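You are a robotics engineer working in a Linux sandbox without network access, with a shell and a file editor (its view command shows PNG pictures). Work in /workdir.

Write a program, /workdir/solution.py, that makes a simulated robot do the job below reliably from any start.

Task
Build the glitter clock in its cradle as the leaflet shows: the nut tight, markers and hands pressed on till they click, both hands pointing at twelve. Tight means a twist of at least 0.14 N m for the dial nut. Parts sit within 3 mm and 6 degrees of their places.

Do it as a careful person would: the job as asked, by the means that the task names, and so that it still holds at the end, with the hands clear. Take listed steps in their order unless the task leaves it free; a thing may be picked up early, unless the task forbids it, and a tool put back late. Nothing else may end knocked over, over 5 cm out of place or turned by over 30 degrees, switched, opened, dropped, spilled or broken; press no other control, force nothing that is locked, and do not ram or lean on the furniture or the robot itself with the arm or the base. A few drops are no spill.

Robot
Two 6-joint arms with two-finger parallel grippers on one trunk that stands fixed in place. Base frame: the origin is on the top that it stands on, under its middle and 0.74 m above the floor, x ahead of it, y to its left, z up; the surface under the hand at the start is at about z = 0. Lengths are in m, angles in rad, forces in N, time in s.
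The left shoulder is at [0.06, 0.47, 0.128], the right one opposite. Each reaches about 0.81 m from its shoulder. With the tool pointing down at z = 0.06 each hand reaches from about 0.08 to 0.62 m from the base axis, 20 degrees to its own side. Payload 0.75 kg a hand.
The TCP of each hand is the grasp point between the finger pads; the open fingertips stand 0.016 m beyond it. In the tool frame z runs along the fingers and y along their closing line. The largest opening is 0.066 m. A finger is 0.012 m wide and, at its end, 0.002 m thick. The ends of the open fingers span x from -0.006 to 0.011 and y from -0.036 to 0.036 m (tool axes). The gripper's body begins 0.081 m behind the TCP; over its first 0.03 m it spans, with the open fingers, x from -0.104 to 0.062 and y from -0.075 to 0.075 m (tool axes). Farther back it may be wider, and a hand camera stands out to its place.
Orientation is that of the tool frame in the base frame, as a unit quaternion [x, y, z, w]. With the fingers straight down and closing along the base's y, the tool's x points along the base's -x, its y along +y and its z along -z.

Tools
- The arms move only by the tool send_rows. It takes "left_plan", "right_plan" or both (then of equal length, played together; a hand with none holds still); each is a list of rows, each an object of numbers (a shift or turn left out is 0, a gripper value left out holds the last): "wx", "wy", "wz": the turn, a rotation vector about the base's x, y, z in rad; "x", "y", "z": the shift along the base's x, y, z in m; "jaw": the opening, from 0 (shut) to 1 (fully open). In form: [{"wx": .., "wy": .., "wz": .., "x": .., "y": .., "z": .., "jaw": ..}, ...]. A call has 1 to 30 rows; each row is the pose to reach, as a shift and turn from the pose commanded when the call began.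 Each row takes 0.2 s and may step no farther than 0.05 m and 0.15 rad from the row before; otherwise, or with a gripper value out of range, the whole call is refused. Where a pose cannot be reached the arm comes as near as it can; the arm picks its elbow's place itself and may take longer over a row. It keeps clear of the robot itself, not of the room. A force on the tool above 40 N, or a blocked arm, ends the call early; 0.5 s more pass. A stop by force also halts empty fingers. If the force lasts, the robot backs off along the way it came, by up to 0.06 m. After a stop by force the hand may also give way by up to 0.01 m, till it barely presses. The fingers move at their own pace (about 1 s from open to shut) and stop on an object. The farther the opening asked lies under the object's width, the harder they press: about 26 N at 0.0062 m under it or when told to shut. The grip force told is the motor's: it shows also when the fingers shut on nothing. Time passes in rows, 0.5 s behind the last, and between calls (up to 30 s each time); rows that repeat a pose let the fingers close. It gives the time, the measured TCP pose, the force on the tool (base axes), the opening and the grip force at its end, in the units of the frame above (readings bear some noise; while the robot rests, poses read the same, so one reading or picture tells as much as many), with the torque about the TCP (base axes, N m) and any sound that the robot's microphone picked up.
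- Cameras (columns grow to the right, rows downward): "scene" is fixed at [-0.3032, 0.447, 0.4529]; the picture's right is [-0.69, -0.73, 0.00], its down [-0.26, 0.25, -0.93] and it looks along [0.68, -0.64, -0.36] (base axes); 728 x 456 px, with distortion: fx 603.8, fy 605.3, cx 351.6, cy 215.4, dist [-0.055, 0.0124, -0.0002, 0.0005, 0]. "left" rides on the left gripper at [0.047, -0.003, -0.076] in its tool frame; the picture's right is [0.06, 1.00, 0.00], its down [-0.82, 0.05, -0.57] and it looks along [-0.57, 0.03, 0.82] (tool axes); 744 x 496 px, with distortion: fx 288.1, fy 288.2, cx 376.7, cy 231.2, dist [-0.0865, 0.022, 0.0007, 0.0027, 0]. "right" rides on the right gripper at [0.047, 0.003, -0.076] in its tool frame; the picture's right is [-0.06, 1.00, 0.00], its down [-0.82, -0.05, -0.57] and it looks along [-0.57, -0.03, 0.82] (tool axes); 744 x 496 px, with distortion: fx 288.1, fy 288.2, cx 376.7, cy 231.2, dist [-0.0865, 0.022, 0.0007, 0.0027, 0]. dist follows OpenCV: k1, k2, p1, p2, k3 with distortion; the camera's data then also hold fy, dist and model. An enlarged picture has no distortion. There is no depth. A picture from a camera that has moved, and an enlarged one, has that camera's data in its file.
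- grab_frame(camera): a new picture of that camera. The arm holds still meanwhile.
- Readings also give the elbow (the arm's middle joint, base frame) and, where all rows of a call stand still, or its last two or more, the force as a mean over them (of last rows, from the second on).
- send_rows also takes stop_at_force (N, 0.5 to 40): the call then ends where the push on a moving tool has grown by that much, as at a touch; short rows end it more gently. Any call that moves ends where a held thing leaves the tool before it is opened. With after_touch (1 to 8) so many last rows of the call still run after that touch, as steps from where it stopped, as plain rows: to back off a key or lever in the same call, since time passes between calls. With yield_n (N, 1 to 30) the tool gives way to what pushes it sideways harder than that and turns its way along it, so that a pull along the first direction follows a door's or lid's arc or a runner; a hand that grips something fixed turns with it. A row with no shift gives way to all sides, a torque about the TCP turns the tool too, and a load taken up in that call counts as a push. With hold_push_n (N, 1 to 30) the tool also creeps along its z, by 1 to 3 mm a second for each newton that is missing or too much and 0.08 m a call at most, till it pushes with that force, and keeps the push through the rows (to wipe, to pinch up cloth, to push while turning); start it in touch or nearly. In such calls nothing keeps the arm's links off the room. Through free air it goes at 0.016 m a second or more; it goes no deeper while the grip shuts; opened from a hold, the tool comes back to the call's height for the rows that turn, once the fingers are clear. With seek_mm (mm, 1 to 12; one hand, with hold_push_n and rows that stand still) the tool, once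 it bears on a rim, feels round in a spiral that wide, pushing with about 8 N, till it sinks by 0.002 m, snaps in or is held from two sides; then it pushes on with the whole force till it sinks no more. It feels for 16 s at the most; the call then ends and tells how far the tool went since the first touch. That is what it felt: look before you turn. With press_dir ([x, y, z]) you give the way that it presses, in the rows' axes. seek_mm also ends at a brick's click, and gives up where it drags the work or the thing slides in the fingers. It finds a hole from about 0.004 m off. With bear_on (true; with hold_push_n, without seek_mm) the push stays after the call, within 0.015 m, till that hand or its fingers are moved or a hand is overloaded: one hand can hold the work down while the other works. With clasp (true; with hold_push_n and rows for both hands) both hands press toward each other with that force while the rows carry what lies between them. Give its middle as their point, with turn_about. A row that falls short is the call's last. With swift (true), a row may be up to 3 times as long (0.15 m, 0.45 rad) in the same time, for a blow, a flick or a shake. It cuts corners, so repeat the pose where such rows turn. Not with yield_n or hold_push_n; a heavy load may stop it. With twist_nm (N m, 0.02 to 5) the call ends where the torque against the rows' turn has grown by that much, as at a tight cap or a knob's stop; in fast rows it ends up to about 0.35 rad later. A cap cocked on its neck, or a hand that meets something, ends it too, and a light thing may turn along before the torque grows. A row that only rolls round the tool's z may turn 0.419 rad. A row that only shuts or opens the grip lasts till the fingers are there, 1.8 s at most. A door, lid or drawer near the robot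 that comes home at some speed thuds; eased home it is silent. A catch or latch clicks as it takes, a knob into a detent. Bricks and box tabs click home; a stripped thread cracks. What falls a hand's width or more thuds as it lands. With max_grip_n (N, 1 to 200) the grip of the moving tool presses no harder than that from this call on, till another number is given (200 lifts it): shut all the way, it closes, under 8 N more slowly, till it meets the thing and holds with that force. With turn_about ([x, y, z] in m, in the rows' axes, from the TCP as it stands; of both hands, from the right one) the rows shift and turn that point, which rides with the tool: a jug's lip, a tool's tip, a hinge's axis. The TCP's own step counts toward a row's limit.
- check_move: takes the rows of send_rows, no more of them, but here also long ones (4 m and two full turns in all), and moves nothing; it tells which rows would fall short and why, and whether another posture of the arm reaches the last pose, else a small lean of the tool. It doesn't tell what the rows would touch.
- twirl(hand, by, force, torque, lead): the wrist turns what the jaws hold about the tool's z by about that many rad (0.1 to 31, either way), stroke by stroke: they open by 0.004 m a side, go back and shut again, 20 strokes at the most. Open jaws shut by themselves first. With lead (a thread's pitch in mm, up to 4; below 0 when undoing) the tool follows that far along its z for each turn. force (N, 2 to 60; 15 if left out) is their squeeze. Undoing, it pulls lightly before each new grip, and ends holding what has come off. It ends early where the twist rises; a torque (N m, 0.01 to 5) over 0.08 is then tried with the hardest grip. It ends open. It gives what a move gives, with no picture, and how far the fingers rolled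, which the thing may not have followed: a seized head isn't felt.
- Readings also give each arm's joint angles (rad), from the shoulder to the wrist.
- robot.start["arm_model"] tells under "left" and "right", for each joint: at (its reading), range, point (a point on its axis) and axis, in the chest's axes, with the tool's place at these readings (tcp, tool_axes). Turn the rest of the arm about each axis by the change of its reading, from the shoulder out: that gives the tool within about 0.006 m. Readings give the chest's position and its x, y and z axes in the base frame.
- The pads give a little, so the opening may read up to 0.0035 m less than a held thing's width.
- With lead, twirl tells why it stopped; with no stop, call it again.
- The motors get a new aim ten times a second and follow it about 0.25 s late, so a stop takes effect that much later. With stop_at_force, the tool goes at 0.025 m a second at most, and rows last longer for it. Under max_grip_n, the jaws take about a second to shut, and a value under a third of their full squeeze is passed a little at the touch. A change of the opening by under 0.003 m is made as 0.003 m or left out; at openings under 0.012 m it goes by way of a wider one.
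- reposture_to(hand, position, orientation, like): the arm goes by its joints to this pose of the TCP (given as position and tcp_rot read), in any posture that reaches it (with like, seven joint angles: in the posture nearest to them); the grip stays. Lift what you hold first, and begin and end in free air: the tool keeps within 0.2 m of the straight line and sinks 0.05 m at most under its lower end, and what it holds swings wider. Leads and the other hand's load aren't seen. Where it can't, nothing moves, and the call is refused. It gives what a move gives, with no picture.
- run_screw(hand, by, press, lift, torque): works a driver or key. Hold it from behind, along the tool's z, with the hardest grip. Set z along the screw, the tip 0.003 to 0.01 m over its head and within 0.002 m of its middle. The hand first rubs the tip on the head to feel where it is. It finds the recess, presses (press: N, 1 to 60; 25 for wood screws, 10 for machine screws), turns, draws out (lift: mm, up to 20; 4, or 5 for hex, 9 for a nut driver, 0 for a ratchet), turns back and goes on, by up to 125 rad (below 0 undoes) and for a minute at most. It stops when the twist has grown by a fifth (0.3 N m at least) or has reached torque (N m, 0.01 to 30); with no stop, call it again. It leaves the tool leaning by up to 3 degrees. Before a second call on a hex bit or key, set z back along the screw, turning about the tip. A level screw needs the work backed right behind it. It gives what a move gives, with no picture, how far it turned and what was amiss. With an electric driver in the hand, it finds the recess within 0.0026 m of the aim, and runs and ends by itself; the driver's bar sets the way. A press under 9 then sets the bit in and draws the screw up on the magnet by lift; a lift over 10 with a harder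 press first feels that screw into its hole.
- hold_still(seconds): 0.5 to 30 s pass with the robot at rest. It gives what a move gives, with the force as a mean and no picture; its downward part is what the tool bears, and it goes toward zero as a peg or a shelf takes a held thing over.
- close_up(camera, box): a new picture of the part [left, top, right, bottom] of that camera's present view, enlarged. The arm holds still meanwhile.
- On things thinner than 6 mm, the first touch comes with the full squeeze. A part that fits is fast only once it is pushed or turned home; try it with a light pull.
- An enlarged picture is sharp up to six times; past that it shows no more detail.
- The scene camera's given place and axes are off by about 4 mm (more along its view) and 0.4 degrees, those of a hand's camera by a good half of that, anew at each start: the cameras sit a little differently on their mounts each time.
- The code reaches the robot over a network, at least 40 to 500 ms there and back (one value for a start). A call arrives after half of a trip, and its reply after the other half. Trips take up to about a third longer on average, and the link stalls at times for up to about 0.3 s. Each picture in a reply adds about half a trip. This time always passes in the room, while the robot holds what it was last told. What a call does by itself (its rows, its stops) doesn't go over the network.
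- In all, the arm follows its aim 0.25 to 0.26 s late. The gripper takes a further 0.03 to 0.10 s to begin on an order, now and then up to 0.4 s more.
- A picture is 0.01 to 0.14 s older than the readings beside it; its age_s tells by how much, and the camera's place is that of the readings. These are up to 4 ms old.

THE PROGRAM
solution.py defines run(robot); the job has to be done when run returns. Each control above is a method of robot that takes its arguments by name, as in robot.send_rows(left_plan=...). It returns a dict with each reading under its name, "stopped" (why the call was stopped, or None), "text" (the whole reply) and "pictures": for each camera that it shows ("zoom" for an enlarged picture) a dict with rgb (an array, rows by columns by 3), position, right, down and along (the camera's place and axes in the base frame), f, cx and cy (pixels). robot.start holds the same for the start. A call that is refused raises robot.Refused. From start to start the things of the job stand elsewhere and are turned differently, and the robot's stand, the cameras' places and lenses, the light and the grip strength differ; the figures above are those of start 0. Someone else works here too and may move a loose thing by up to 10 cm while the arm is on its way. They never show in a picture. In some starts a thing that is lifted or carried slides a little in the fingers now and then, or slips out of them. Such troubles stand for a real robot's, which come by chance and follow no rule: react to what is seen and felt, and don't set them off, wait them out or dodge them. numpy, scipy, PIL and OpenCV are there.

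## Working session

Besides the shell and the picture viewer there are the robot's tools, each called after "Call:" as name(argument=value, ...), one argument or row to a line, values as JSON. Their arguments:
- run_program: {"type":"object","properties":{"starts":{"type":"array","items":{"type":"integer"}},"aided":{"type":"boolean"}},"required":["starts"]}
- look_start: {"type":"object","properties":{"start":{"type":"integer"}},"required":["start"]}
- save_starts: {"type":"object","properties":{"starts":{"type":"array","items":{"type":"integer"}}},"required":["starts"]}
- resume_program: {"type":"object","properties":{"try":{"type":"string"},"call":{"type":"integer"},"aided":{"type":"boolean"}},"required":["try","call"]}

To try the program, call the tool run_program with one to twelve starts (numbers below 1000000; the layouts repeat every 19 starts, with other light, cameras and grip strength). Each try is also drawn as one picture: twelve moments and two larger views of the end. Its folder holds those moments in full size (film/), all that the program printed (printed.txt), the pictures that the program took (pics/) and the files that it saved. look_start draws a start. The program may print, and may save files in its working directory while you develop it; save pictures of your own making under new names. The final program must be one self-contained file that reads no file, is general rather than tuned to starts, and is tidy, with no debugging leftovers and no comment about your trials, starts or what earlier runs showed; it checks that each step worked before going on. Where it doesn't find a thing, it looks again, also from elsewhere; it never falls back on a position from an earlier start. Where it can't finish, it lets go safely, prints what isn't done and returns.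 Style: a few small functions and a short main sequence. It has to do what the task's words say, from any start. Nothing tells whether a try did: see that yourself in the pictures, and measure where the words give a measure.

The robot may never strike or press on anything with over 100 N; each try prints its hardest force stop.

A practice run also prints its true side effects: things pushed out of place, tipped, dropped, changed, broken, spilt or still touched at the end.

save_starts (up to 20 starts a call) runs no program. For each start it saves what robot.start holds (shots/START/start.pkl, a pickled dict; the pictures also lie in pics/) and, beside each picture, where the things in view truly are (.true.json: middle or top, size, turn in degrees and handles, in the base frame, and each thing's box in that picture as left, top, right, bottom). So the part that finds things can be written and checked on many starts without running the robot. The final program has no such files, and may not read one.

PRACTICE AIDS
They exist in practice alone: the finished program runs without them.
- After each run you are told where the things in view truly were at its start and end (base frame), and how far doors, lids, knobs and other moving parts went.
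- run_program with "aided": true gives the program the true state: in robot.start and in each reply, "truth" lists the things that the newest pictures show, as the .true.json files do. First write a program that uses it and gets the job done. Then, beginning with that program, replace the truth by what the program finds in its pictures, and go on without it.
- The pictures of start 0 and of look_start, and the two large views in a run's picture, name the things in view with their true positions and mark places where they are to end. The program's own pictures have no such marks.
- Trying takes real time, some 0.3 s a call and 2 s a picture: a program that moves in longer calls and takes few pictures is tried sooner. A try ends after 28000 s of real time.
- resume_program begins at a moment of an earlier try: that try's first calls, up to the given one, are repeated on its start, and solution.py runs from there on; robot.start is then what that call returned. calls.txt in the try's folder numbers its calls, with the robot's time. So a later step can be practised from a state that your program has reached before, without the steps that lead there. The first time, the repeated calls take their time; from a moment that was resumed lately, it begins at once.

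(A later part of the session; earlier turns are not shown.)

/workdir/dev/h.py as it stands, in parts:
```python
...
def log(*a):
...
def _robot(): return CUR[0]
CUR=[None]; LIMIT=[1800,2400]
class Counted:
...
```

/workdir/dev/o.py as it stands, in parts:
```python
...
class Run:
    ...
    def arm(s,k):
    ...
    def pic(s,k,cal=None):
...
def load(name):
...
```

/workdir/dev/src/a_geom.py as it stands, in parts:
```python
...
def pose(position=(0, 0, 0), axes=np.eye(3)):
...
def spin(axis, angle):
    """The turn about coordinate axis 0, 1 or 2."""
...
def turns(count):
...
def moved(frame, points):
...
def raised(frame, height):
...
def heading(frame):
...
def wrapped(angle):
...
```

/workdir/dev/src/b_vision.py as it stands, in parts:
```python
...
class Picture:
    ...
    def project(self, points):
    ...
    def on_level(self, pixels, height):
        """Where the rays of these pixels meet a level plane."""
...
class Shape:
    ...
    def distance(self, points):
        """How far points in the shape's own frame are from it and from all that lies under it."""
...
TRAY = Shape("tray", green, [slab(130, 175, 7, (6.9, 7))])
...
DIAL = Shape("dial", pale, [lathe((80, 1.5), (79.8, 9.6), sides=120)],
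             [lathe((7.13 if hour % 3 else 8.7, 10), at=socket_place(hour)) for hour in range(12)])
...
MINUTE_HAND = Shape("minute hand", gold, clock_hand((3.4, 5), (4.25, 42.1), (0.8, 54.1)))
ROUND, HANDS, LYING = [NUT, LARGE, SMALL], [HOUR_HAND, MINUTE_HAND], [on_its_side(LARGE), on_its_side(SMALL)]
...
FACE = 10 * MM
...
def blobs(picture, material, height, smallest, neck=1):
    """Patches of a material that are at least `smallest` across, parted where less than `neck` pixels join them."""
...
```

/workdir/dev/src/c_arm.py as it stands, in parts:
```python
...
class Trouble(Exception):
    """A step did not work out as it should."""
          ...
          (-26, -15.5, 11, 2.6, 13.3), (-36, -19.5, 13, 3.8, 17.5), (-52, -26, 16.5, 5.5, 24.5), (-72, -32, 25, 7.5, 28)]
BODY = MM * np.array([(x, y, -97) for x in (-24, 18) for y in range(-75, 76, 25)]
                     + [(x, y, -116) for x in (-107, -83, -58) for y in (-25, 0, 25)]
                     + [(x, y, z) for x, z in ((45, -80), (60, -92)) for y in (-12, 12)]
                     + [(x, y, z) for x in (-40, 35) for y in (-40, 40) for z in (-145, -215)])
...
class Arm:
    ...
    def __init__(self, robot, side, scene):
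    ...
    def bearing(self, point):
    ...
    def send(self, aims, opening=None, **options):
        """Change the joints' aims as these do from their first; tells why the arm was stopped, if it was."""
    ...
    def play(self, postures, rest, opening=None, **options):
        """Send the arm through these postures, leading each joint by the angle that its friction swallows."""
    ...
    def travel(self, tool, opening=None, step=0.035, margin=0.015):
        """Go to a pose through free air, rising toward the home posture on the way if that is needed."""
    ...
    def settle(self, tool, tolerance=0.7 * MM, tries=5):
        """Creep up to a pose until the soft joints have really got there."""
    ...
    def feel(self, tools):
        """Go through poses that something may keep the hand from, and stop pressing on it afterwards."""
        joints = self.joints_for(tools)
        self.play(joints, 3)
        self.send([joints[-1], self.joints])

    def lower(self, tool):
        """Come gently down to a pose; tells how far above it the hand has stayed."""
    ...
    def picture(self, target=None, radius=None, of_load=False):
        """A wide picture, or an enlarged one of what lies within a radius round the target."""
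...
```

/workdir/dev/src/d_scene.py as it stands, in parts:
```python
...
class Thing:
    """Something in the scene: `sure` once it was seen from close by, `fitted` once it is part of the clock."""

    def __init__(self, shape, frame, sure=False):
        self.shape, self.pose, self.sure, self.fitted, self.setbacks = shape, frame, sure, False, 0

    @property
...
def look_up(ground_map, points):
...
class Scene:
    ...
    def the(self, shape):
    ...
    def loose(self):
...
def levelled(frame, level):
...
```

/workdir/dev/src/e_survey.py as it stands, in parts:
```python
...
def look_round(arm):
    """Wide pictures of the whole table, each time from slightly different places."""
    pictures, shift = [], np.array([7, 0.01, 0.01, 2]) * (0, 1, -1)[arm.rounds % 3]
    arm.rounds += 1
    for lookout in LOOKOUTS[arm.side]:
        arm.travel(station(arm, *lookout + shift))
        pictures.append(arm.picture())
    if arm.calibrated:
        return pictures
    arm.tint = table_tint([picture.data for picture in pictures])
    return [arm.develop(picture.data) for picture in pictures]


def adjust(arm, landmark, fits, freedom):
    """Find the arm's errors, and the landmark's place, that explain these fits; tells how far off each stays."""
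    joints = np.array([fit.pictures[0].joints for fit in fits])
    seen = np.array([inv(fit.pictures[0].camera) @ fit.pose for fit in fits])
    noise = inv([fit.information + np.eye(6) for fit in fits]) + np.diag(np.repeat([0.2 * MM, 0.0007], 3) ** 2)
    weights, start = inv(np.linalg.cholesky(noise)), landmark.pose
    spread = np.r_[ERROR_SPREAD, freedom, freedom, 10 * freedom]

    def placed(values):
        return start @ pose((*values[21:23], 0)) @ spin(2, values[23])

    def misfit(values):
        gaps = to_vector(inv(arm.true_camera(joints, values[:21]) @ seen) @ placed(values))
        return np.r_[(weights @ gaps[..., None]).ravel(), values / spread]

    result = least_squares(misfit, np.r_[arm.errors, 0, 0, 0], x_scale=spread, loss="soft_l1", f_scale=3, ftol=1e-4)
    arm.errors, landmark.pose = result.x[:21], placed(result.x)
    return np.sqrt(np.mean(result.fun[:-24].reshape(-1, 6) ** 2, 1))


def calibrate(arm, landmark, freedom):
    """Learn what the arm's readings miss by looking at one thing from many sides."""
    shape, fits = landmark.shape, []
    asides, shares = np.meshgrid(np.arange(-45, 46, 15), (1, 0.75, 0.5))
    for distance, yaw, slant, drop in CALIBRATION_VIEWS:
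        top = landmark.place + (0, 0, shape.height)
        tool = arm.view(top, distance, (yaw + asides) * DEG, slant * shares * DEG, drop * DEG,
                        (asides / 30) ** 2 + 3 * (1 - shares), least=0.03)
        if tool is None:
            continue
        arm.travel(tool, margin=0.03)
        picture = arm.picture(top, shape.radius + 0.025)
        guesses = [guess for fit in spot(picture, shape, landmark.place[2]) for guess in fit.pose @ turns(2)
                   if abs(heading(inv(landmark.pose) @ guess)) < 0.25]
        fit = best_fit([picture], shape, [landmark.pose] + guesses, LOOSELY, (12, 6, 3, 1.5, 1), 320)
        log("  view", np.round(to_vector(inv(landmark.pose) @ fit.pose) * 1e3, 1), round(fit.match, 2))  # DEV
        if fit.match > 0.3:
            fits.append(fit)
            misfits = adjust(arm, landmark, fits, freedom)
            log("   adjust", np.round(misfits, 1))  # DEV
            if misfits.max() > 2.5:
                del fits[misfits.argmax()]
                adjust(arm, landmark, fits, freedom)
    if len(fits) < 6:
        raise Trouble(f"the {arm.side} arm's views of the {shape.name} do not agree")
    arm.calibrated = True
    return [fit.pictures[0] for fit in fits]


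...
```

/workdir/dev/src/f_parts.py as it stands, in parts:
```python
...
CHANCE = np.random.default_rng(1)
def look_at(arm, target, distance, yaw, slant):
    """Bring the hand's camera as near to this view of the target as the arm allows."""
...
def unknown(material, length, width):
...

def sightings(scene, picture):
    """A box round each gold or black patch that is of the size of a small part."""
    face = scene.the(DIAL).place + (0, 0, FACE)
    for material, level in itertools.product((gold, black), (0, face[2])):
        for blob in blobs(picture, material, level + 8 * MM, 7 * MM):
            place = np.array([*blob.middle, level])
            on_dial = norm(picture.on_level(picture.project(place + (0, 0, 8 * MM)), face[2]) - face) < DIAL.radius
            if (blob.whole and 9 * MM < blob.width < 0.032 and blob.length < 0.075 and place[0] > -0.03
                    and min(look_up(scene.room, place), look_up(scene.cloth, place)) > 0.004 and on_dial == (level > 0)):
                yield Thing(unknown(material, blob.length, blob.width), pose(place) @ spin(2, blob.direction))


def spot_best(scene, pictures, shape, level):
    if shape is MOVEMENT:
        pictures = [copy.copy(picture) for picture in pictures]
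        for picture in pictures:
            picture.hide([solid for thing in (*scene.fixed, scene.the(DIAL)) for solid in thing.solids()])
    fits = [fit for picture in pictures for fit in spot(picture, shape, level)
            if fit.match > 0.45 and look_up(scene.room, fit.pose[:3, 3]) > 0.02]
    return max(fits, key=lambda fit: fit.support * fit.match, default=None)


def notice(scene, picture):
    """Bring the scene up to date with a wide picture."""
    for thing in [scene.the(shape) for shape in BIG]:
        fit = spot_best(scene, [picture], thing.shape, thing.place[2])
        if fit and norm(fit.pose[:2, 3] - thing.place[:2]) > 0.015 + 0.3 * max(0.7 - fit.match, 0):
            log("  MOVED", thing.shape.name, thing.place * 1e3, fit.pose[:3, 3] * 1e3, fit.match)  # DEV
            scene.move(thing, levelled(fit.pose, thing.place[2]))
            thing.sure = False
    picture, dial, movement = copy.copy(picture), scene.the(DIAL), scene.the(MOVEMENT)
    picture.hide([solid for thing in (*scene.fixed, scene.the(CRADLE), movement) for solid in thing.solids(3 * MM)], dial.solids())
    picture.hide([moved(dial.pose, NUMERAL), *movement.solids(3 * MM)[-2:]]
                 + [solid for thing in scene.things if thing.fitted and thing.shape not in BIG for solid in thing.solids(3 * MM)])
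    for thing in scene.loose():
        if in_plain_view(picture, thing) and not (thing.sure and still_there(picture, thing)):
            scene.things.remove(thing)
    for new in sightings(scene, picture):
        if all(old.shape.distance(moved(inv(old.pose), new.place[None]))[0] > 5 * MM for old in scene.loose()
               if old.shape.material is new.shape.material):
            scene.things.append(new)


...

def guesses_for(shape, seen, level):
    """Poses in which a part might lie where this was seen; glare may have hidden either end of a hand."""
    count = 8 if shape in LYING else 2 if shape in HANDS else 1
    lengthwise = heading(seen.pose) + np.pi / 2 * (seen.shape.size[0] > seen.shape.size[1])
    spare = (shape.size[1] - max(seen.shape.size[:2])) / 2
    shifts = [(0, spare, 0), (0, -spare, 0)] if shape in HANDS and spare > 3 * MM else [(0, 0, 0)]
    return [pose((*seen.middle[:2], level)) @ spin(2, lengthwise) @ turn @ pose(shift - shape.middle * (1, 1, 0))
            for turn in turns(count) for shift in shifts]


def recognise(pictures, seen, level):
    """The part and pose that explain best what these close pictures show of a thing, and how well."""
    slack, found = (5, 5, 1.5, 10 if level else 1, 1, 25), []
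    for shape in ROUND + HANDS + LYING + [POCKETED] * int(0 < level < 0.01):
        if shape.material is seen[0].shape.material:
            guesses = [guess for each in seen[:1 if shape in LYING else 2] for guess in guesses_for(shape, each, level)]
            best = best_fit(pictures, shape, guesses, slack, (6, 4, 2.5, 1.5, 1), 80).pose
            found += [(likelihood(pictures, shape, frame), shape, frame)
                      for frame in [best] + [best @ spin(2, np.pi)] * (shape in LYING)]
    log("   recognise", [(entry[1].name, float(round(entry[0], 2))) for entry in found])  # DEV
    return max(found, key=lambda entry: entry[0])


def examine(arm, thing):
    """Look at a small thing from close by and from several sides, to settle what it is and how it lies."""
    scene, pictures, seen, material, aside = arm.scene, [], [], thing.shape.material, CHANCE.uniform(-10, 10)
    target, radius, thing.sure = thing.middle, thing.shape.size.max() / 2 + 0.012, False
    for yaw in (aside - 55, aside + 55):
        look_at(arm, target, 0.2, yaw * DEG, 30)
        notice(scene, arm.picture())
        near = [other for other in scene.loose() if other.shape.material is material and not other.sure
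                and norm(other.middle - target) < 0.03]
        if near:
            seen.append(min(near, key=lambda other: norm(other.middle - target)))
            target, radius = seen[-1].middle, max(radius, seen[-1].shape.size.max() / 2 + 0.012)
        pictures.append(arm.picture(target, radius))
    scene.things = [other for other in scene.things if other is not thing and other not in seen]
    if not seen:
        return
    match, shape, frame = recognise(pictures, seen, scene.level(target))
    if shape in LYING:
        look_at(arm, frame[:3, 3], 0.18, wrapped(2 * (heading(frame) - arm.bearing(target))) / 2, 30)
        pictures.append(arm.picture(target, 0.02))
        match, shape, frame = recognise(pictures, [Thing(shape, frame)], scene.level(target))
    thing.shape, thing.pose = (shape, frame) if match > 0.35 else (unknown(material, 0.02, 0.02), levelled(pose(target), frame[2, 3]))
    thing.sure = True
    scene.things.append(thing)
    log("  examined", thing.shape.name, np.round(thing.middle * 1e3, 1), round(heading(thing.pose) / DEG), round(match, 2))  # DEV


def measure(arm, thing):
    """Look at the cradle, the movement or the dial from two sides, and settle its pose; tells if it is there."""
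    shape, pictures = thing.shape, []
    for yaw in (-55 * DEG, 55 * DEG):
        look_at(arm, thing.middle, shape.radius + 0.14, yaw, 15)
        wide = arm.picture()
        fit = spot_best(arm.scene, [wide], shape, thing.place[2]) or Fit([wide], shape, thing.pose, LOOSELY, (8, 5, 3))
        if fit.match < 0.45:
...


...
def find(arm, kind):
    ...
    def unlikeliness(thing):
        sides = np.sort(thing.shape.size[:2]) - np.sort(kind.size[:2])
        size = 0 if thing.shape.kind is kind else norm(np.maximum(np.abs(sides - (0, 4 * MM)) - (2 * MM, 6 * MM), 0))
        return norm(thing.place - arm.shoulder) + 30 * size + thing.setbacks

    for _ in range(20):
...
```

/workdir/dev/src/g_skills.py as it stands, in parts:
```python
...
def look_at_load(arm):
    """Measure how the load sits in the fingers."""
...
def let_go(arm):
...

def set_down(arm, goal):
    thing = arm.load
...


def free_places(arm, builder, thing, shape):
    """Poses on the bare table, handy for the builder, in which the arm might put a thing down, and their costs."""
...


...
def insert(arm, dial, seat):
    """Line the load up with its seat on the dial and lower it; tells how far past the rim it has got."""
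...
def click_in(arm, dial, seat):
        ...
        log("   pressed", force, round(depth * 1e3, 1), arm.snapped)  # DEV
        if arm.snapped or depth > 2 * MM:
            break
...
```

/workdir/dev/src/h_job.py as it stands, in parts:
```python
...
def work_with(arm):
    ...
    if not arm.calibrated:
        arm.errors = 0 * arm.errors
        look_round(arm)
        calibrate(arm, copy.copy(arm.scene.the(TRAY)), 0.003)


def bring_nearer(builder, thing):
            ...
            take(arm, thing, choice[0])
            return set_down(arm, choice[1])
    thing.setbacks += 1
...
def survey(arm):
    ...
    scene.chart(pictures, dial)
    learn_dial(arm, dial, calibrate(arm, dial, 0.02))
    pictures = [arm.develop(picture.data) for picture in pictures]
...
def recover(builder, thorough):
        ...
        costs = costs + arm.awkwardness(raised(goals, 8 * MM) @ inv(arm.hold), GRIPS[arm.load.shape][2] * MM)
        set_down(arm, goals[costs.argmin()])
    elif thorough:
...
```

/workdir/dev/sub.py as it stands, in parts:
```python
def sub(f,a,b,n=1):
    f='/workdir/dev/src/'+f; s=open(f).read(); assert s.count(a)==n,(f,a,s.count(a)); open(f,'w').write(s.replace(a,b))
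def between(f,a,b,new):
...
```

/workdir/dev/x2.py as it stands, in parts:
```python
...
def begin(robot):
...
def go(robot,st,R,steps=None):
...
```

View /tmp/m1.png

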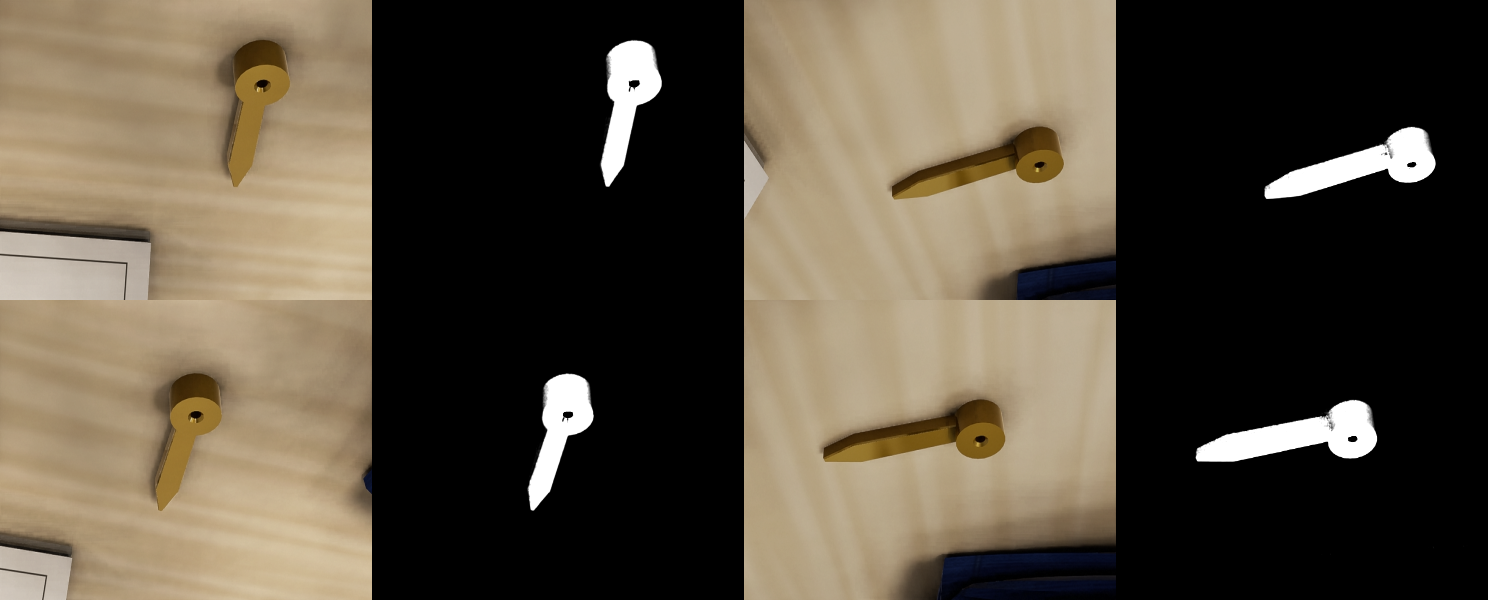

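```bash
cd /workdir/dev; cat > /tmp/e1.py <<'E'
import sys; sys.path.insert(0,'/workdir/dev')
from sub import *
sub('c_arm.py','''BODY = MM * np.array([(x, y, -97) for x in (-24, 18) for y in range(-75, 76, 25)]
                     + [(x, y, -116) for x in (-107, -83, -58) for y in (-25, 0, 25)]
                     + [(x, y, z) for x, z in ((45, -80), (60, -92)) for y in (-12, 12)]''','''BODY = MM * np.array([(x, y, -93) for x in (-27, 21) for y in range(-78, 79, 26)]
                     + [(x, y, -111) for x in (-112, -85, -58) for y in (-28, 0, 28)]
                     + [(x, y, z) for x, z in ((47, -76), (64, -89)) for y in (-14, 14)]''')
sub('c_arm.py','''        self.play(joints, 3)
        self.send([joints[-1], self.joints])
''','''        if self.play(joints, 3):
            raise Trouble("the hand met something")
        self.send([joints[-1], self.joints])
''')
sub('e_survey.py','''    pictures, shift = [], np.array([7, 0.01, 0.01, 2]) * (0, 1, -1)[arm.rounds % 3]
''','''    pictures, shift = [], np.array([(0, 0, 0, 0), (7, 0.01, 0.01, 2), (3, -0.02, 0.03, -4)])[arm.rounds % 3]
''')
sub('e_survey.py','def calibrate(arm, landmark, freedom):','def calibrate(arm, landmark):')
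sub('e_survey.py','adjust(arm, landmark, fits, freedom)\n','adjust(arm, landmark, fits, 0.02)\n',2)
sub('h_job.py','calibrate(arm, dial, 0.02)','calibrate(arm, dial)')
sub('h_job.py','''        arm.errors = 0 * arm.errors
        look_round(arm)
        calibrate(arm, copy.copy(arm.scene.the(TRAY)), 0.003)
''','''        arm.errors, tray = 0 * arm.errors, copy.copy(arm.scene.the(TRAY))
        look_round(arm)
        calibrate(arm, tray)
        offset = (arm.scene.the(TRAY).place - tray.place)[:2]
        log("  offset", offset * 1e3)  # DEV
        arm.errors[:2] += offset * (norm(offset) < 0.035)
''')
between('f_parts.py','def sightings(','def spot_best','''def sightings(scene, picture):
    """A box round each gold or black patch that is of the size of a small part."""
    dial = scene.the(DIAL)
    face = dial.place + (0, 0, FACE)
    for material, level in itertools.product((gold, black), [0] + [face[2]] * dial.fitted):
        for blob in blobs(picture, material, level + 8 * MM, 7 * MM):
            place = np.array([*blob.middle, level])
            on_dial = norm(picture.on_level(picture.project(place + (0, 0, 8 * MM)), face[2]) - face) < DIAL.radius
            if (blob.whole and 9 * MM < blob.width < 0.032 and blob.length < 0.075 and -0.03 < place[0] < 0.62
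                    and min(look_up(scene.room, place), look_up(scene.cloth, place)) > 0.004 and on_dial == (level > 0)):
                yield Thing(unknown(material, blob.length, blob.width), pose(place) @ spin(2, blob.direction), picture.camera[:3, 3])


def overlap(thing, other):
    return (thing.shape.material is other.shape.material
            and thing.shape.distance(moved(inv(thing.pose), other.middle[None]))[0] < 5 * MM)


''')
sub('d_scene.py','''    def __init__(self, shape, frame, sure=False):
        self.shape, self.pose, self.sure, self.fitted, self.setbacks = shape, frame, sure, False, 0
''','''    def __init__(self, shape, frame, seen_from=None):
        self.shape, self.pose, self.seen_from = shape, frame, seen_from
        self.sure, self.fitted, self.setbacks = False, False, 0
''')
sub('f_parts.py','''    """Bring the scene up to date with a wide picture."""''','''    """Bring the scene up to date with a wide picture; tells which small things in it are not settled yet."""''')
sub('f_parts.py','''    for new in sightings(scene, picture):
        if all(old.shape.distance(moved(inv(old.pose), new.place[None]))[0] > 5 * MM for old in scene.loose()
               if old.shape.material is new.shape.material):
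            scene.things.append(new)
''','''    fresh = [new for new in sightings(scene, picture) if not any(old.sure and overlap(old, new) for old in scene.loose())]
    scene.things += [new for new in fresh if not any(overlap(old, new) for old in scene.loose())]
    return fresh
''')
between('f_parts.py','def guesses_for','def recognise','''def guesses_for(shape, seen, level):
    """Poses in which a part would cover the patch that was seen; glare may have hidden either end of a hand."""
    count = 8 if shape in LYING else 2 if shape in HANDS else 1
    spare = (shape.size[1] - seen.shape.size[0]) / 2
    for turn in turns(count):
        frame = pose((*seen.middle[:2], level)) @ spin(2, heading(seen.pose) + np.pi / 2) @ turn
        rays = moved(frame, np.vstack(shape.solids)) - seen.seen_from
        patch = moved(inv(seen.pose), seen.seen_from + rays * (seen.middle - seen.seen_from)[2] / rays[:, 2:])
        frame = pose(-seen.pose[:3, :2] @ (patch.max(0) + patch.min(0))[:2] / 2) @ frame
        yield from frame @ pose([(0, spare, 0), (0, -spare, 0)] if shape in HANDS and spare > 3 * MM else [(0, 0, 0)])


''')
sub('f_parts.py','''            guesses = [guess for each in seen[:1 if shape in LYING else 2] for guess in guesses_for(shape, each, level)]
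''','''            guesses = [guess for each in seen[-1 if shape in LYING else -2:] for guess in guesses_for(shape, each, level)]
''')
between('f_parts.py','def examine','def measure','''def examine(arm, thing):
    """Look at a small thing from close by and from several sides, to settle what it is and how it lies."""
    def look(yaw):
        look_at(arm, target, 0.2, yaw, 30)
        near = [other for other in notice(scene, arm.picture())
                if other.shape.material is material and norm(other.middle - target) < 0.03]
        seen.extend(sorted(near, key=lambda other: norm(other.middle - target))[:1])
        latest = (seen or [thing])[-1]
        pictures.append(arm.picture(latest.middle, latest.shape.size.max() / 2 + 0.014))
        return latest.middle

    scene, pictures, seen, material, aside = arm.scene, [], [], thing.shape.material, CHANCE.uniform(-10, 10)
    target, thing.sure = thing.middle, False
    thing.setbacks += 0.1
    for yaw in (aside - 55, aside + 55):
        target = look(yaw * DEG)
    if seen:
        match, shape, frame = recognise(pictures, seen, scene.level(target))
        if shape in LYING:
            look(wrapped(2 * (heading(frame) - arm.bearing(target))) / 2)
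            match, shape, frame = recognise(pictures, seen, scene.level(target))
        if match < 0.35:
            shape, frame = unknown(material, 0.02, 0.02), levelled(pose(target), frame[2, 3])
        thing.shape, thing.pose, thing.sure = shape, frame, True
        log("  examined", thing.shape.name, np.round(thing.middle * 1e3, 1), round(heading(thing.pose) / DEG), round(match, 2))  # DEV
    stale = [other for other in scene.loose() if not other.sure and any(overlap(other, each) for each in (thing, *seen))]
    scene.things = [other for other in scene.things if other not in (thing, *stale)] + [thing] * thing.sure


''')
sub('f_parts.py','''        size = 0 if thing.shape.kind is kind else norm(np.maximum(np.abs(sides - (0, 4 * MM)) - (2 * MM, 6 * MM), 0))
        return norm(thing.place - arm.shoulder) + 30 * size + thing.setbacks
''','''        size = 0 if thing.shape.kind is kind else norm(np.maximum(np.abs(sides - (0, 4 * MM)) - (2 * MM, 6 * MM), 0))
        return norm(thing.place - arm.shoulder) + 30 * size + thing.setbacks - 0.5 * (thing.shape.kind is kind)
''')
between('g_skills.py','def set_down','def free_places','''def set_down(arm, grasp, goal):
    """Put the load down, with the hand turned as planned even if the load has shifted in it."""
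    thing, tool = arm.load, goal @ grasp
    arm.travel(raised(tool, 0.025), step=0.025)
    look_at_load(arm)
    tool[:3, 3] += (goal - tool @ arm.hold)[:3, 3]
    arm.settle(raised(tool, 0.006), 2 * MM, 3)
    if arm.lower(tool) > 7 * MM:
        raise Trouble(f"something is in the way of the {thing.shape.name}")
    let_go(arm)
    middle = thing.middle * (1, 1, 0)
    thing.pose = goal if thing.shape is DIAL else pose(middle) @ spin(2, heading(goal)) @ pose(-thing.shape.middle * (1, 1, 0))


''')
sub('h_job.py','return set_down(arm, choice[1])','return set_down(arm, *choice)')
sub('h_job.py','set_down(arm, goals[costs.argmin()])','set_down(arm, inv(arm.hold), goals[costs.argmin()])')
sub('g_skills.py','''        if arm.snapped or depth > 2 * MM:''','''        if arm.snapped or depth > np.clip(arm.hold[2, 3] - 2.5 * MM, MM, 2 * MM):''')
E
python3 /tmp/e1.py; export OMP_NUM_THREADS=1; python3 - <<'E'
from o import *
r=Run('043_start1'); st=load('043_start1_s18'); R=st['R']; sc=R.scene
sc.things=[t for t in sc.things if t not in sc.loose()]
for a,b in((267,269),(271,273),(254,256)):
    ps=[r.pic(k) for k in (a,b)]; seen=[min(sightings(sc,p),key=lambda t:norm(t.middle-((.44,.085,0) if a>260 else (.424,.021,0)))) for p in ps]
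    print([[ (g[:2,3]*1e3).round() for g in guesses_for(MINUTE_HAND,s,0)] for s in seen])
    m,sh,f=recognise([r.pic(a+1),r.pic(b+1)],seen,0); print(sh.name,f[:3,3].round(4),heading(f)/DEG)
E
```

```text
[[array([463.,  94.]), array([423.,  86.])], [array([420.,  88.]), array([464.,  82.])]]
   recognise [('nut', 0.03), ('large marker', 0.06), ('minute hand', 0.59), ('lying large marker', 0.06), ('lying large marker', 0.05)]
minute hand [0.4205 0.0871 0.0004] -83.68787776382905
[[array([463.,  94.]), array([423.,  86.])], [array([421.,  87.]), array([465.,  82.])]]
   recognise [('nut', 0.03), ('large marker', 0.04), ('minute hand', 0.82), ('lying large marker', 0.06), ('lying large marker', 0.06)]
minute hand [0.4215 0.0853 0.0013] -83.40107684180178
[[array([412.,  27.]), array([397.,  35.]), array([435.,  16.]), array([450.,   8.])], [array([411.,  29.]), array([400.,  40.]), array([430.,  10.]), array([441.,  -2.])]]
   recognise [('small marker', 0.05), ('hour hand', 0.83), ('lying small marker', 0.07), ('lying small marker', 0.07)]
hour hand [0.4117 0.0276 0.001 ] -118.63428267170876
```

```bash
cd /workdir/runs; for d in 041* 011* 007* 019*; do echo $d $(stat -c '%w' $d | cut -c12-19) $(ls -l --time-style=full-iso $d/pics | awk 'NR>1{print substr($7,1,8)}' | sort | sed -n '1p;$p') $(stat -c '%w %y' $d/log.txt 2>/dev/null | awk '{print substr($2,1,8), substr($5,1,8)}'); done; nproc; free -g | head -2
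```

```text
041_start1 01:44:33 00:00:00 00:00:00 09:44:56 09:44:56
041_start2 01:44:33 00:00:00 00:00:00 01:44:34 01:47:16
041_start3 01:44:33 00:00:00 00:00:00 01:44:34 01:47:38
041_start4 01:44:33 00:00:00 00:00:00 09:45:00 09:45:00
011_start0 23:25:30 00:00:00 00:00:00
011_start13 23:25:38 00:00:00 00:00:00
011_start16 23:25:30 00:00:00 00:00:00
011_start3 23:25:30 00:00:00 00:00:00
011_start5 23:25:30 00:00:00 00:00:00
011_start9 23:25:38 00:00:00 00:00:00
007_start0 22:53:13 00:00:00 00:00:00
007_start1 22:53:13 00:00:00 00:00:00
007_start11 22:53:13 00:00:00 00:00:00
007_start2 22:53:13 00:00:00 00:00:00
007_start8 22:53:20 00:00:00 00:00:00
019_start0 00:09:41 00:00:00 00:00:00 00:09:44 00:12:57
019_start1 00:09:40 00:00:00 00:00:00 00:09:44 00:14:35
019_start15 00:09:40 00:00:00 00:00:00 00:09:43 00:11:48
2
               total        used        free      shared  buff/cache   available
Mem:               3           0           3           0           0           3
```

```bash
cd /workdir/dev; sed -i 's/LIMIT=\[1800,2400\]/LIMIT=[2200,3000]/' h.py; sed -i '1a import os; os.environ["OMP_NUM_THREADS"]=os.environ["OPENBLAS_NUM_THREADS"]="1"' h.py; head -3 h.py; cat > /workdir/solution.py <<'E'
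import sys; sys.path.insert(0,'/workdir/dev')
from x2 import *
cv2.setNumThreads(1); LIMIT[:]=600,700
def run(robot):
    robot,st,R,L=begin(robot)
    go(robot,st,R,range(4))
E
```

```text
"""dev harness: logging, call counting, checkpoints"""
import os; os.environ["OMP_NUM_THREADS"]=os.environ["OPENBLAS_NUM_THREADS"]="1"
import sys,builtins,pickle,copyreg,glob,os,time
```

Call:
run_program(
  starts=[2,3,5,6,7,8,9,10],
  aided=true,
)

```text
start 2: the program ran to its end; ended at 377 s after 210 calls; force stops 2, the hardest at 63 N; side effects: none; picture: runs/044_start2/film.png
truly, at the start (base frame, m): clock cradle middle [0.303, -0.224, 0.021], turned 167.0 degrees; clock movement middle [0.104, -0.326, 0.024], turned 115.0 degrees; glitter clock dial middle [0.257, -0.463, 0.05], turned -79.0 degrees; dial nut middle [0.39, -0.088, 0.005], turned -15.0 degrees; small hour marker middle [0.061, -0.077, 0.007], turned -115.0 degrees; small hour marker middle [0.258, -0.016, 0.012], turned -90.0 degrees; large hour marker middle [0.258, 0.029, 0.012], turned -90.0 degrees; small hour marker middle [0.303, -0.016, 0.012], turned -90.0 degrees; small hour marker middle [0.117, -0.125, 0.007], turned -106.0 degrees; large hour marker middle [0.258, -0.106, 0.012], turned -90.0 degrees; small hour marker middle [0.138, -0.215, 0.007], turned 48.0 degrees; small hour marker middle [0.258, -0.061, 0.012], turned -90.0 degrees; large hour marker middle [0.384, -0.049, 0.008], turned 153.0 degrees; small hour marker middle [0.345, 0.011, 0.007], turned -67.0 degrees; small hour marker middle [0.303, -0.106, 0.012], turned -90.0 degrees; large hour marker middle [0.213, -0.016, 0.012], turned -90.0 degrees
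truly, at the end (base frame, m): clock cradle middle [0.303, -0.224, 0.021], turned 167.0 degrees; clock movement middle [0.118, -0.319, 0.024], turned 109.0 degrees; glitter clock dial middle [0.257, -0.463, 0.05], turned -79.0 degrees; dial nut middle [0.39, -0.088, 0.005], turned -15.0 degrees; small hour marker middle [0.061, -0.077, 0.007], turned -115.0 degrees; small hour marker middle [0.258, -0.016, 0.012], turned -90.0 degrees; large hour marker middle [0.258, 0.029, 0.012], turned -90.0 degrees; small hour marker middle [0.303, -0.016, 0.012], turned -90.0 degrees; small hour marker middle [0.117, -0.125, 0.007], turned -106.0 degrees; large hour marker middle [0.258, -0.106, 0.012], turned -90.0 degrees; small hour marker middle [0.138, -0.215, 0.007], turned 48.0 degrees; small hour marker middle [0.258, -0.061, 0.012], turned -90.0 degrees; large hour marker middle [0.384, -0.049, 0.008], turned 153.0 degrees; small hour marker middle [0.345, 0.011, 0.007], turned -67.0 degrees; small hour marker middle [0.303, -0.106, 0.012], turned -90.0 degrees; large hour marker middle [0.213, -0.016, 0.012], turned -90.0 degrees
Trouble with the movement: the fingers did not get hold of the movement
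Trouble with the movement: the right arm was stopped on its way: stopped in row 7 (right hand): the force on the tool passed its limit at 63 N (the readings are from after the stop); the commanded pose is now the measured one
Trouble with the movement: the fingers did not get hold of the movement
Trouble with the movement: the right arm was stopped on its way: stopped in row 5 (right hand): the force on the tool passed its limit at 54 N (the readings are from after the stop); the commanded pose is now the measured one
Trouble with the movement: the fingers did not get hold of the movement
Trouble with the movement: the fingers did not get hold of the movement

start 3: the program ran to its end; ended at 230 s after 143 calls; force stops 1, the hardest at 46 N; side effects: none; picture: runs/044_start3/film.png
truly, at the start (base frame, m): clock cradle middle [0.318, -0.244, 0.021], turned -90.0 degrees; clock movement middle [0.063, -0.315, 0.024], turned -67.0 degrees; glitter clock dial middle [0.263, -0.446, 0.05], turned -98.0 degrees; dial nut middle [0.447, -0.2, 0.005], turned -179.0 degrees; small hour marker middle [0.181, 0.022, 0.007], turned 83.0 degrees; small hour marker middle [0.257, -0.01, 0.012], turned -91.0 degrees; large hour marker middle [0.258, 0.035, 0.012], turned -91.0 degrees; small hour marker middle [0.341, -0.019, 0.007], turned 115.0 degrees; small hour marker middle [0.212, -0.054, 0.012], turned -91.0 degrees; large hour marker middle [0.168, -0.192, 0.008], turned 9.0 degrees; small hour marker middle [0.153, -0.231, 0.007], turned 65.0 degrees; small hour marker middle [0.257, -0.055, 0.012], turned -91.0 degrees; large hour marker middle [0.302, -0.055, 0.012], turned -91.0 degrees; small hour marker middle [0.303, 0.035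, 0.012], turned -91.0 degrees; small hour marker middle [0.343, -0.148, 0.007], turned -113.0 degrees; large hour marker middle [0.212, -0.009, 0.012], turned -91.0 degrees
truly, at the end (base frame, m): clock cradle middle [0.318, -0.244, 0.021], turned -90.0 degrees; clock movement middle [0.059, -0.309, 0.024], turned -66.0 degrees; glitter clock dial middle [0.263, -0.446, 0.05], turned -98.0 degrees; dial nut middle [0.447, -0.2, 0.005], turned -179.0 degrees; small hour marker middle [0.181, 0.022, 0.007], turned 83.0 degrees; small hour marker middle [0.257, -0.01, 0.012], turned -91.0 degrees; large hour marker middle [0.258, 0.035, 0.012], turned -91.0 degrees; small hour marker middle [0.341, -0.019, 0.007], turned 115.0 degrees; small hour marker middle [0.212, -0.054, 0.012], turned -91.0 degrees; large hour marker middle [0.168, -0.192, 0.008], turned 9.0 degrees; small hour marker middle [0.153, -0.231, 0.007], turned 65.0 degrees; small hour marker middle [0.257, -0.055, 0.012], turned -91.0 degrees; large hour marker middle [0.302, -0.055, 0.012], turned -91.0 degrees; small hour marker middle [0.303, 0.035, 0.012], turned -91.0 degrees; small hour marker middle [0.343, -0.148, 0.007], turned -113.0 degrees; large hour marker middle [0.212, -0.009, 0.012], turned -91.0 degrees
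Trouble with the movement: the right arm was stopped on its way: stopped in row 12 (right hand): the arm was blocked (upper arm on something outside); the commanded pose is now the measured one
Trouble with the movement: the fingers did not get hold of the movement
Trouble with the movement: the right arm was stopped on its way: stopped in row 5 (right hand): the force on the tool passed its limit at 46 N (the readings are from after the stop); the commanded pose is now the measured one
Trouble with the movement: the right arm was stopped on its way: stopped in row 12 (right hand): the arm was blocked (upper arm on something outside); the commanded pose is now the measured one
Trouble with the movement: row 2 steps farther than a row can; nothing moved
Trouble with the movement: row 2 steps farther than a row can; nothing moved

start 5: the program ran to its end; ended at 350 s after 170 calls; force stops 2, the hardest at 40 N; side effects: none; picture: runs/044_start5/film.png
truly, at the start (base frame, m): clock cradle middle [0.368, -0.194, 0.021], turned -90.0 degrees; clock movement middle [0.225, -0.426, 0.024], turned -25.0 degrees; glitter clock dial middle [0.4, -0.463, 0.05], turned -69.0 degrees; dial nut middle [0.497, -0.039, 0.005], turned -17.0 degrees; small hour marker middle [0.256, 0.082, 0.012], turned -88.0 degrees; small hour marker middle [0.303, 0.039, 0.012], turned -88.0 degrees; large hour marker middle [0.301, 0.084, 0.012], turned -88.0 degrees; small hour marker middle [0.348, 0.04, 0.012], turned -88.0 degrees; small hour marker middle [0.26, -0.008, 0.012], turned -88.0 degrees; large hour marker middle [0.306, -0.051, 0.012], turned -88.0 degrees; small hour marker middle [0.252, -0.105, 0.007], turned -43.0 degrees; small hour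 marker middle [0.305, -0.006, 0.012], turned -88.0 degrees; large hour marker middle [0.457, -0.081, 0.008], turned -56.0 degrees; small hour marker middle [0.346, 0.085, 0.012], turned -88.0 degrees; small hour marker middle [0.351, -0.049, 0.012], turned -88.0 degrees; large hour marker middle [0.258, 0.037, 0.012], turned -88.0 degrees
truly, at the end (base frame, m): clock cradle middle [0.368, -0.194, 0.021], turned -90.0 degrees; clock movement middle [0.219, -0.423, 0.024], turned -26.0 degrees; glitter clock dial middle [0.4, -0.463, 0.05], turned -69.0 degrees; dial nut middle [0.497, -0.039, 0.005], turned -17.0 degrees; small hour marker middle [0.256, 0.082, 0.012], turned -88.0 degrees; small hour marker middle [0.303, 0.039, 0.012], turned -88.0 degrees; large hour marker middle [0.301, 0.084, 0.012], turned -88.0 degrees; small hour marker middle [0.348, 0.04, 0.012], turned -88.0 degrees; small hour marker middle [0.26, -0.008, 0.012], turned -88.0 degrees; large hour marker middle [0.306, -0.051, 0.012], turned -88.0 degrees; small hour marker middle [0.252, -0.105, 0.007], turned -43.0 degrees; small hour marker middle [0.305, -0.006, 0.012], turned -88.0 degrees; large hour marker middle [0.457, -0.081, 0.008], turned -56.0 degrees; small hour marker middle [0.346, 0.085, 0.012], turned -88.0 degrees; small hour marker middle [0.351, -0.049, 0.012], turned -88.0 degrees; large hour marker middle [0.258, 0.037, 0.012], turned -88.0 degrees
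Trouble with the movement: row 3 steps farther than a row can; nothing moved
Trouble with the movement: the right arm was stopped on its way: stopped in row 6 (right hand): the arm was blocked (upper arm on something outside); the commanded pose is now the measured one
Trouble with the movement: the fingers did not get hold of the movement
Trouble with the movement: the right arm was stopped on its way: stopped in row 11 (right hand): the force on the tool passed its limit at 40 N (the readings are from after the stop); the commanded pose is now the measured one
Trouble with the movement: the fingers did not get hold of the movement
Trouble with the movement: the right arm was stopped on its way: stopped in row 11 (right hand): the force on the tool passed its limit at 40 N (the readings are from after the stop); the commanded pose is now the measured one

start 6: the program ran to its end; ended at 245 s after 132 calls; force stops 1, the hardest at 44 N; side effects: none; picture: runs/044_start6/film.png
truly, at the start (base frame, m): clock cradle middle [0.268, -0.194, 0.021], turned -90.0 degrees; clock movement middle [0.171, -0.347, 0.024], turned -84.0 degrees; glitter clock dial middle [0.332, -0.414, 0.05], turned -89.0 degrees; dial nut middle [0.376, -0.106, 0.005], turned 87.0 degrees; small hour marker middle [0.168, 0.054, 0.012], turned -85.0 degrees; small hour marker middle [0.217, 0.013, 0.012], turned -85.0 degrees; large hour marker middle [0.213, 0.058, 0.012], turned -85.0 degrees; small hour marker middle [0.262, 0.017, 0.012], turned -85.0 degrees; small hour marker middle [0.176, -0.036, 0.012], turned -85.0 degrees; large hour marker middle [0.225, -0.076, 0.012], turned -85.0 degrees; small hour marker middle [0.132, -0.153, 0.007],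 turned 132.0 degrees; small hour marker middle [0.221, -0.032, 0.012], turned -85.0 degrees; large hour marker middle [0.266, -0.027, 0.012], turned -85.0 degrees; small hour marker middle [0.258, 0.062, 0.012], turned -85.0 degrees; small hour marker middle [0.145, -0.203, 0.007], turned 43.0 degrees; large hour marker middle [0.172, 0.009, 0.012], turned -85.0 degrees
truly, at the end (base frame, m): clock cradle middle [0.268, -0.194, 0.021], turned -90.0 degrees; clock movement middle [0.171, -0.347, 0.024], turned -84.0 degrees; glitter clock dial middle [0.332, -0.414, 0.05], turned -89.0 degrees; dial nut middle [0.376, -0.106, 0.005], turned 87.0 degrees; small hour marker middle [0.168, 0.054, 0.012], turned -85.0 degrees; small hour marker middle [0.217, 0.013, 0.012], turned -85.0 degrees; large hour marker middle [0.213, 0.058, 0.012], turned -85.0 degrees; small hour marker middle [0.262, 0.017, 0.012], turned -85.0 degrees; small hour marker middle [0.176, -0.036, 0.012], turned -85.0 degrees; large hour marker middle [0.225, -0.076, 0.012], turned -85.0 degrees; small hour marker middle [0.132, -0.153, 0.007], turned 132.0 degrees; small hour marker middle [0.221, -0.032, 0.012], turned -85.0 degrees; large hour marker middle [0.266, -0.027, 0.012], turned -85.0 degrees; small hour marker middle [0.258, 0.062, 0.012], turned -85.0 degrees; small hour marker middle [0.145, -0.203, 0.007], turned 43.0 degrees; large hour marker middle [0.172, 0.009, 0.012], turned -85.0 degrees
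Trouble with the movement: row 2 steps farther than a row can; nothing moved
Trouble with the movement: row 3 steps farther than a row can; nothing moved
Trouble with the movement: the right arm was stopped on its way: stopped in row 8 (right hand): the arm was blocked (upper arm on something outside); the commanded pose is now the measured one
Trouble with the movement: row 2 steps farther than a row can; nothing moved
Trouble with the movement: row 3 steps farther than a row can; nothing moved
Trouble with the movement: the right arm was stopped on its way: stopped in row 3 (right hand): the force on the tool passed its limit at 44 N (the readings are from after the stop); the commanded pose is now the measured one

start 7: the program ran to its end; ended at 437 s after 246 calls; force stops 0; side effects: none; picture: runs/044_start7/film.png
truly, at the start (base frame, m): clock cradle middle [0.368, -0.194, 0.021], turned -90.0 degrees; clock movement middle [0.196, -0.216, 0.024], turned 93.0 degrees; glitter clock dial middle [0.323, -0.382, 0.05], turned -93.0 degrees; dial nut middle [0.481, -0.098, 0.005], turned 26.0 degrees; small hour marker middle [0.189, -0.051, 0.007], turned 157.0 degrees; small hour marker middle [0.308, 0.034, 0.012], turned -90.0 degrees; large hour marker middle [0.308, 0.079, 0.012], turned -90.0 degrees; small hour marker middle [0.353, 0.034, 0.012], turned -90.0 degrees; small hour marker middle [0.263, -0.011, 0.012], turned -90.0 degrees; large hour marker middle [0.261, -0.159, 0.008], turned 175.0 degrees; small hour marker middle [0.206, -0.141, 0.007], turned 97.0 degrees; small hour marker middle [0.308, -0.011, 0.012], turned -90.0 degrees; large hour marker middle [0.264, -0.106, 0.008], turned -171.0 degrees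; small hour marker middle [0.443, 0.093, 0.007], turned -154.0 degrees; small hour marker middle [0.413, -0.044, 0.007], turned 131.0 degrees; large hour marker middle [0.144, -0.057, 0.008], turned -40.0 degrees
truly, at the end (base frame, m): clock cradle middle [0.368, -0.194, 0.021], turned -90.0 degrees; clock movement middle [0.373, -0.194, 0.053], turned -90.0 degrees; glitter clock dial middle [0.368, -0.194, 0.047], turned -90.0 degrees; dial nut middle [0.368, -0.194, 0.061], turned 40.0 degrees; small hour marker middle [0.189, -0.051, 0.007], turned 157.0 degrees; small hour marker middle [0.308, 0.034, 0.012], turned -90.0 degrees; large hour marker middle [0.308, 0.079, 0.012], turned -90.0 degrees; small hour marker middle [0.353, 0.034, 0.012], turned -90.0 degrees; small hour marker middle [0.263, -0.011, 0.012], turned -90.0 degrees; large hour marker middle [0.272, -0.154, 0.008], turned 168.0 degrees; small hour marker middle [0.206, -0.141, 0.007], turned 97.0 degrees; small hour marker middle [0.308, -0.011, 0.012], turned -90.0 degrees; large hour marker middle [0.264, -0.106, 0.008], turned -171.0 degrees; small hour marker middle [0.443, 0.093, 0.007], turned -154.0 degrees; small hour marker middle [0.413, -0.044, 0.007], turned 131.0 degrees; large hour marker middle [0.144, -0.057, 0.008], turned -40.0 degrees
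Trouble with the movement: the right arm was stopped on its way: stopped in row 5 (right hand): the held thing left the tool; the commanded pose is now the measured one
Trouble with the movement: the movement has slipped out of the fingers

start 8: the program ran to its end; ended at 378 s after 165 calls; force stops 0; side effects: none; picture: runs/044_start8/film.png
truly, at the start (base frame, m): clock cradle middle [0.401, -0.193, 0.021], turned -159.0 degrees; clock movement middle [0.25, -0.206, 0.024], turned -105.0 degrees; glitter clock dial middle [0.351, -0.458, 0.05], turned -106.0 degrees; dial nut middle [0.422, -0.066, 0.005], turned 115.0 degrees; small hour marker middle [0.17, -0.03, 0.007], turned 93.0 degrees; small hour marker middle [0.308, 0.034, 0.012], turned -90.0 degrees; large hour marker middle [0.308, 0.079, 0.012], turned -90.0 degrees; small hour marker middle [0.353, 0.034, 0.012], turned -90.0 degrees; small hour marker middle [0.263, -0.011, 0.012], turned -90.0 degrees; large hour marker middle [0.24, -0.098, 0.008], turned -94.0 degrees; small hour marker middle [0.244, -0.267, 0.007], turned -19.0 degrees; small hour marker middle [0.308, -0.011, 0.012], turned -90.0 degrees; large hour marker middle [0.44, -0.012, 0.008], turned 125.0 degrees; small hour marker middle [0.517, 0.075, 0.007], turned 153.0 degrees; small hour marker middle [0.38, -0.063, 0.007], turned 43.0 degrees; large hour marker middle [0.15, 0.056, 0.008], turned 51.0 degrees
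truly, at the end (base frame, m): clock cradle middle [0.401, -0.192, 0.021], turned -159.0 degrees; clock movement middle [0.403, -0.197, 0.053], turned -159.0 degrees; glitter clock dial middle [0.401, -0.192, 0.047], turned -159.0 degrees; dial nut middle [0.401, -0.192, 0.061], turned 150.0 degrees; small hour marker middle [0.17, -0.03, 0.007], turned 93.0 degrees; small hour marker middle [0.308, 0.034, 0.012], turned -90.0 degrees; large hour marker middle [0.308, 0.079, 0.012], turned -90.0 degrees; small hour marker middle [0.353, 0.034, 0.012], turned -90.0 degrees; small hour marker middle [0.263, -0.011, 0.012], turned -90.0 degrees; large hour marker middle [0.24, -0.098, 0.008], turned -94.0 degrees; small hour marker middle [0.244, -0.267, 0.007], turned -19.0 degrees; small hour marker middle [0.308, -0.011, 0.012], turned -90.0 degrees; large hour marker middle [0.44, -0.012, 0.008], turned 125.0 degrees; small hour marker middle [0.517, 0.075, 0.007], turned 153.0 degrees; small hour marker middle [0.38, -0.063, 0.007], turned 43.0 degrees; large hour marker middle [0.15, 0.056, 0.008], turned 51.0 degrees

start 9: the program ran to its end; ended at 358 s after 158 calls; force stops 0; side effects: none; picture: runs/044_start9/film.png
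truly, at the start (base frame, m): clock cradle middle [0.406, -0.217, 0.021], turned 64.0 degrees; clock movement middle [0.24, -0.389, 0.024], turned 173.0 degrees; glitter clock dial middle [0.388, -0.481, 0.05], turned -83.0 degrees; dial nut middle [0.455, -0.046, 0.005], turned 125.0 degrees; small hour marker middle [0.263, 0.078, 0.012], turned -90.0 degrees; small hour marker middle [0.308, 0.033, 0.012], turned -90.0 degrees; large hour marker middle [0.308, 0.078, 0.012], turned -90.0 degrees; small hour marker middle [0.353, 0.033, 0.012], turned -90.0 degrees; small hour marker middle [0.263, -0.012, 0.012], turned -90.0 degrees; large hour marker middle [0.308, -0.057, 0.012], turned -90.0 degrees; small hour marker middle [0.284, -0.188, 0.007], turned 105.0 degrees; small hour marker middle [0.308, -0.012, 0.012], turned -90.0 degrees; large hour marker middle [0.353, -0.012, 0.012], turned -90.0 degrees; small hour marker middle [0.41, 0.08, 0.007], turned 122.0 degrees; small hour marker middle [0.353, -0.057, 0.012], turned -90.0 degrees; large hour marker middle [0.263, 0.033, 0.012], turned -90.0 degrees
truly, at the end (base frame, m): clock cradle middle [0.406, -0.217, 0.021], turned 64.0 degrees; clock movement middle [0.401, -0.215, 0.053], turned 64.0 degrees; glitter clock dial middle [0.405, -0.217, 0.047], turned 64.0 degrees; dial nut middle [0.406, -0.217, 0.061], turned 129.0 degrees; small hour marker middle [0.263, 0.078, 0.012], turned -90.0 degrees; small hour marker middle [0.308, 0.033, 0.012], turned -90.0 degrees; large hour marker middle [0.308, 0.078, 0.012], turned -90.0 degrees; small hour marker middle [0.353, 0.033, 0.012], turned -90.0 degrees; small hour marker middle [0.263, -0.012, 0.012], turned -90.0 degrees; large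 hour marker middle [0.308, -0.057, 0.012], turned -90.0 degrees; small hour marker middle [0.284, -0.188, 0.007], turned 105.0 degrees; small hour marker middle [0.308, -0.012, 0.012], turned -90.0 degrees; large hour marker middle [0.353, -0.012, 0.012], turned -90.0 degrees; small hour marker middle [0.41, 0.08, 0.007], turned 122.0 degrees; small hour marker middle [0.353, -0.057, 0.012], turned -90.0 degrees; large hour marker middle [0.263, 0.033, 0.012], turned -90.0 degrees

start 10: the program ran to its end; ended at 306 s after 170 calls; force stops 0; side effects: none; picture: runs/044_start10/film.png
truly, at the start (base frame, m): clock cradle middle [0.334, -0.226, 0.021], turned -78.0 degrees; clock movement middle [0.13, -0.27, 0.024], turned 152.0 degrees; glitter clock dial middle [0.293, -0.423, 0.05], turned -95.0 degrees; dial nut middle [0.37, -0.06, 0.005], turned 30.0 degrees; small hour marker middle [0.163, 0.079, 0.012], turned -90.0 degrees; small hour marker middle [0.208, 0.034, 0.012], turned -90.0 degrees; large hour marker middle [0.208, 0.079, 0.012], turned -90.0 degrees; small hour marker middle [0.331, 0.081, 0.007], turned 170.0 degrees; small hour marker middle [0.163, -0.011, 0.012], turned -90.0 degrees; large hour marker middle [0.208, -0.056, 0.012], turned -90.0 degrees; small hour marker middle [0.209, -0.171, 0.007], turned -72.0 degrees; small hour marker middle [0.208, -0.011, 0.012], turned -90.0 degrees; large hour marker middle [0.309, -0.048, 0.008], turned -48.0 degrees; small hour marker middle [0.253, 0.079, 0.012], turned -90.0 degrees; small hour marker middle [0.219, -0.118, 0.007], turned 111.0 degrees; large hour marker middle [0.103, 0.041, 0.008], turned 109.0 degrees
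truly, at the end (base frame, m): clock cradle middle [0.333, -0.226, 0.021], turned -78.0 degrees; clock movement middle [0.338, -0.226, 0.053], turned -78.0 degrees; glitter clock dial middle [0.333, -0.227, 0.047], turned -78.0 degrees; dial nut middle [0.333, -0.227, 0.061], turned 117.0 degrees; small hour marker middle [0.163, 0.079, 0.012], turned -90.0 degrees; small hour marker middle [0.208, 0.034, 0.012], turned -90.0 degrees; large hour marker middle [0.208, 0.079, 0.012], turned -90.0 degrees; small hour marker middle [0.331, 0.081, 0.007], turned 170.0 degrees; small hour marker middle [0.163, -0.011, 0.012], turned -90.0 degrees; large hour marker middle [0.208, -0.056, 0.012], turned -90.0 degrees; small hour marker middle [0.209, -0.171, 0.007], turned -72.0 degrees; small hour marker middle [0.208, -0.011, 0.012], turned -90.0 degrees; large hour marker middle [0.309, -0.048, 0.008], turned -48.0 degrees; small hour marker middle [0.253, 0.079, 0.012], turned -90.0 degrees; small hour marker middle [0.219, -0.118, 0.007], turned 111.0 degrees; large hour marker middle [0.103, 0.041, 0.008], turned 109.0 degrees
```

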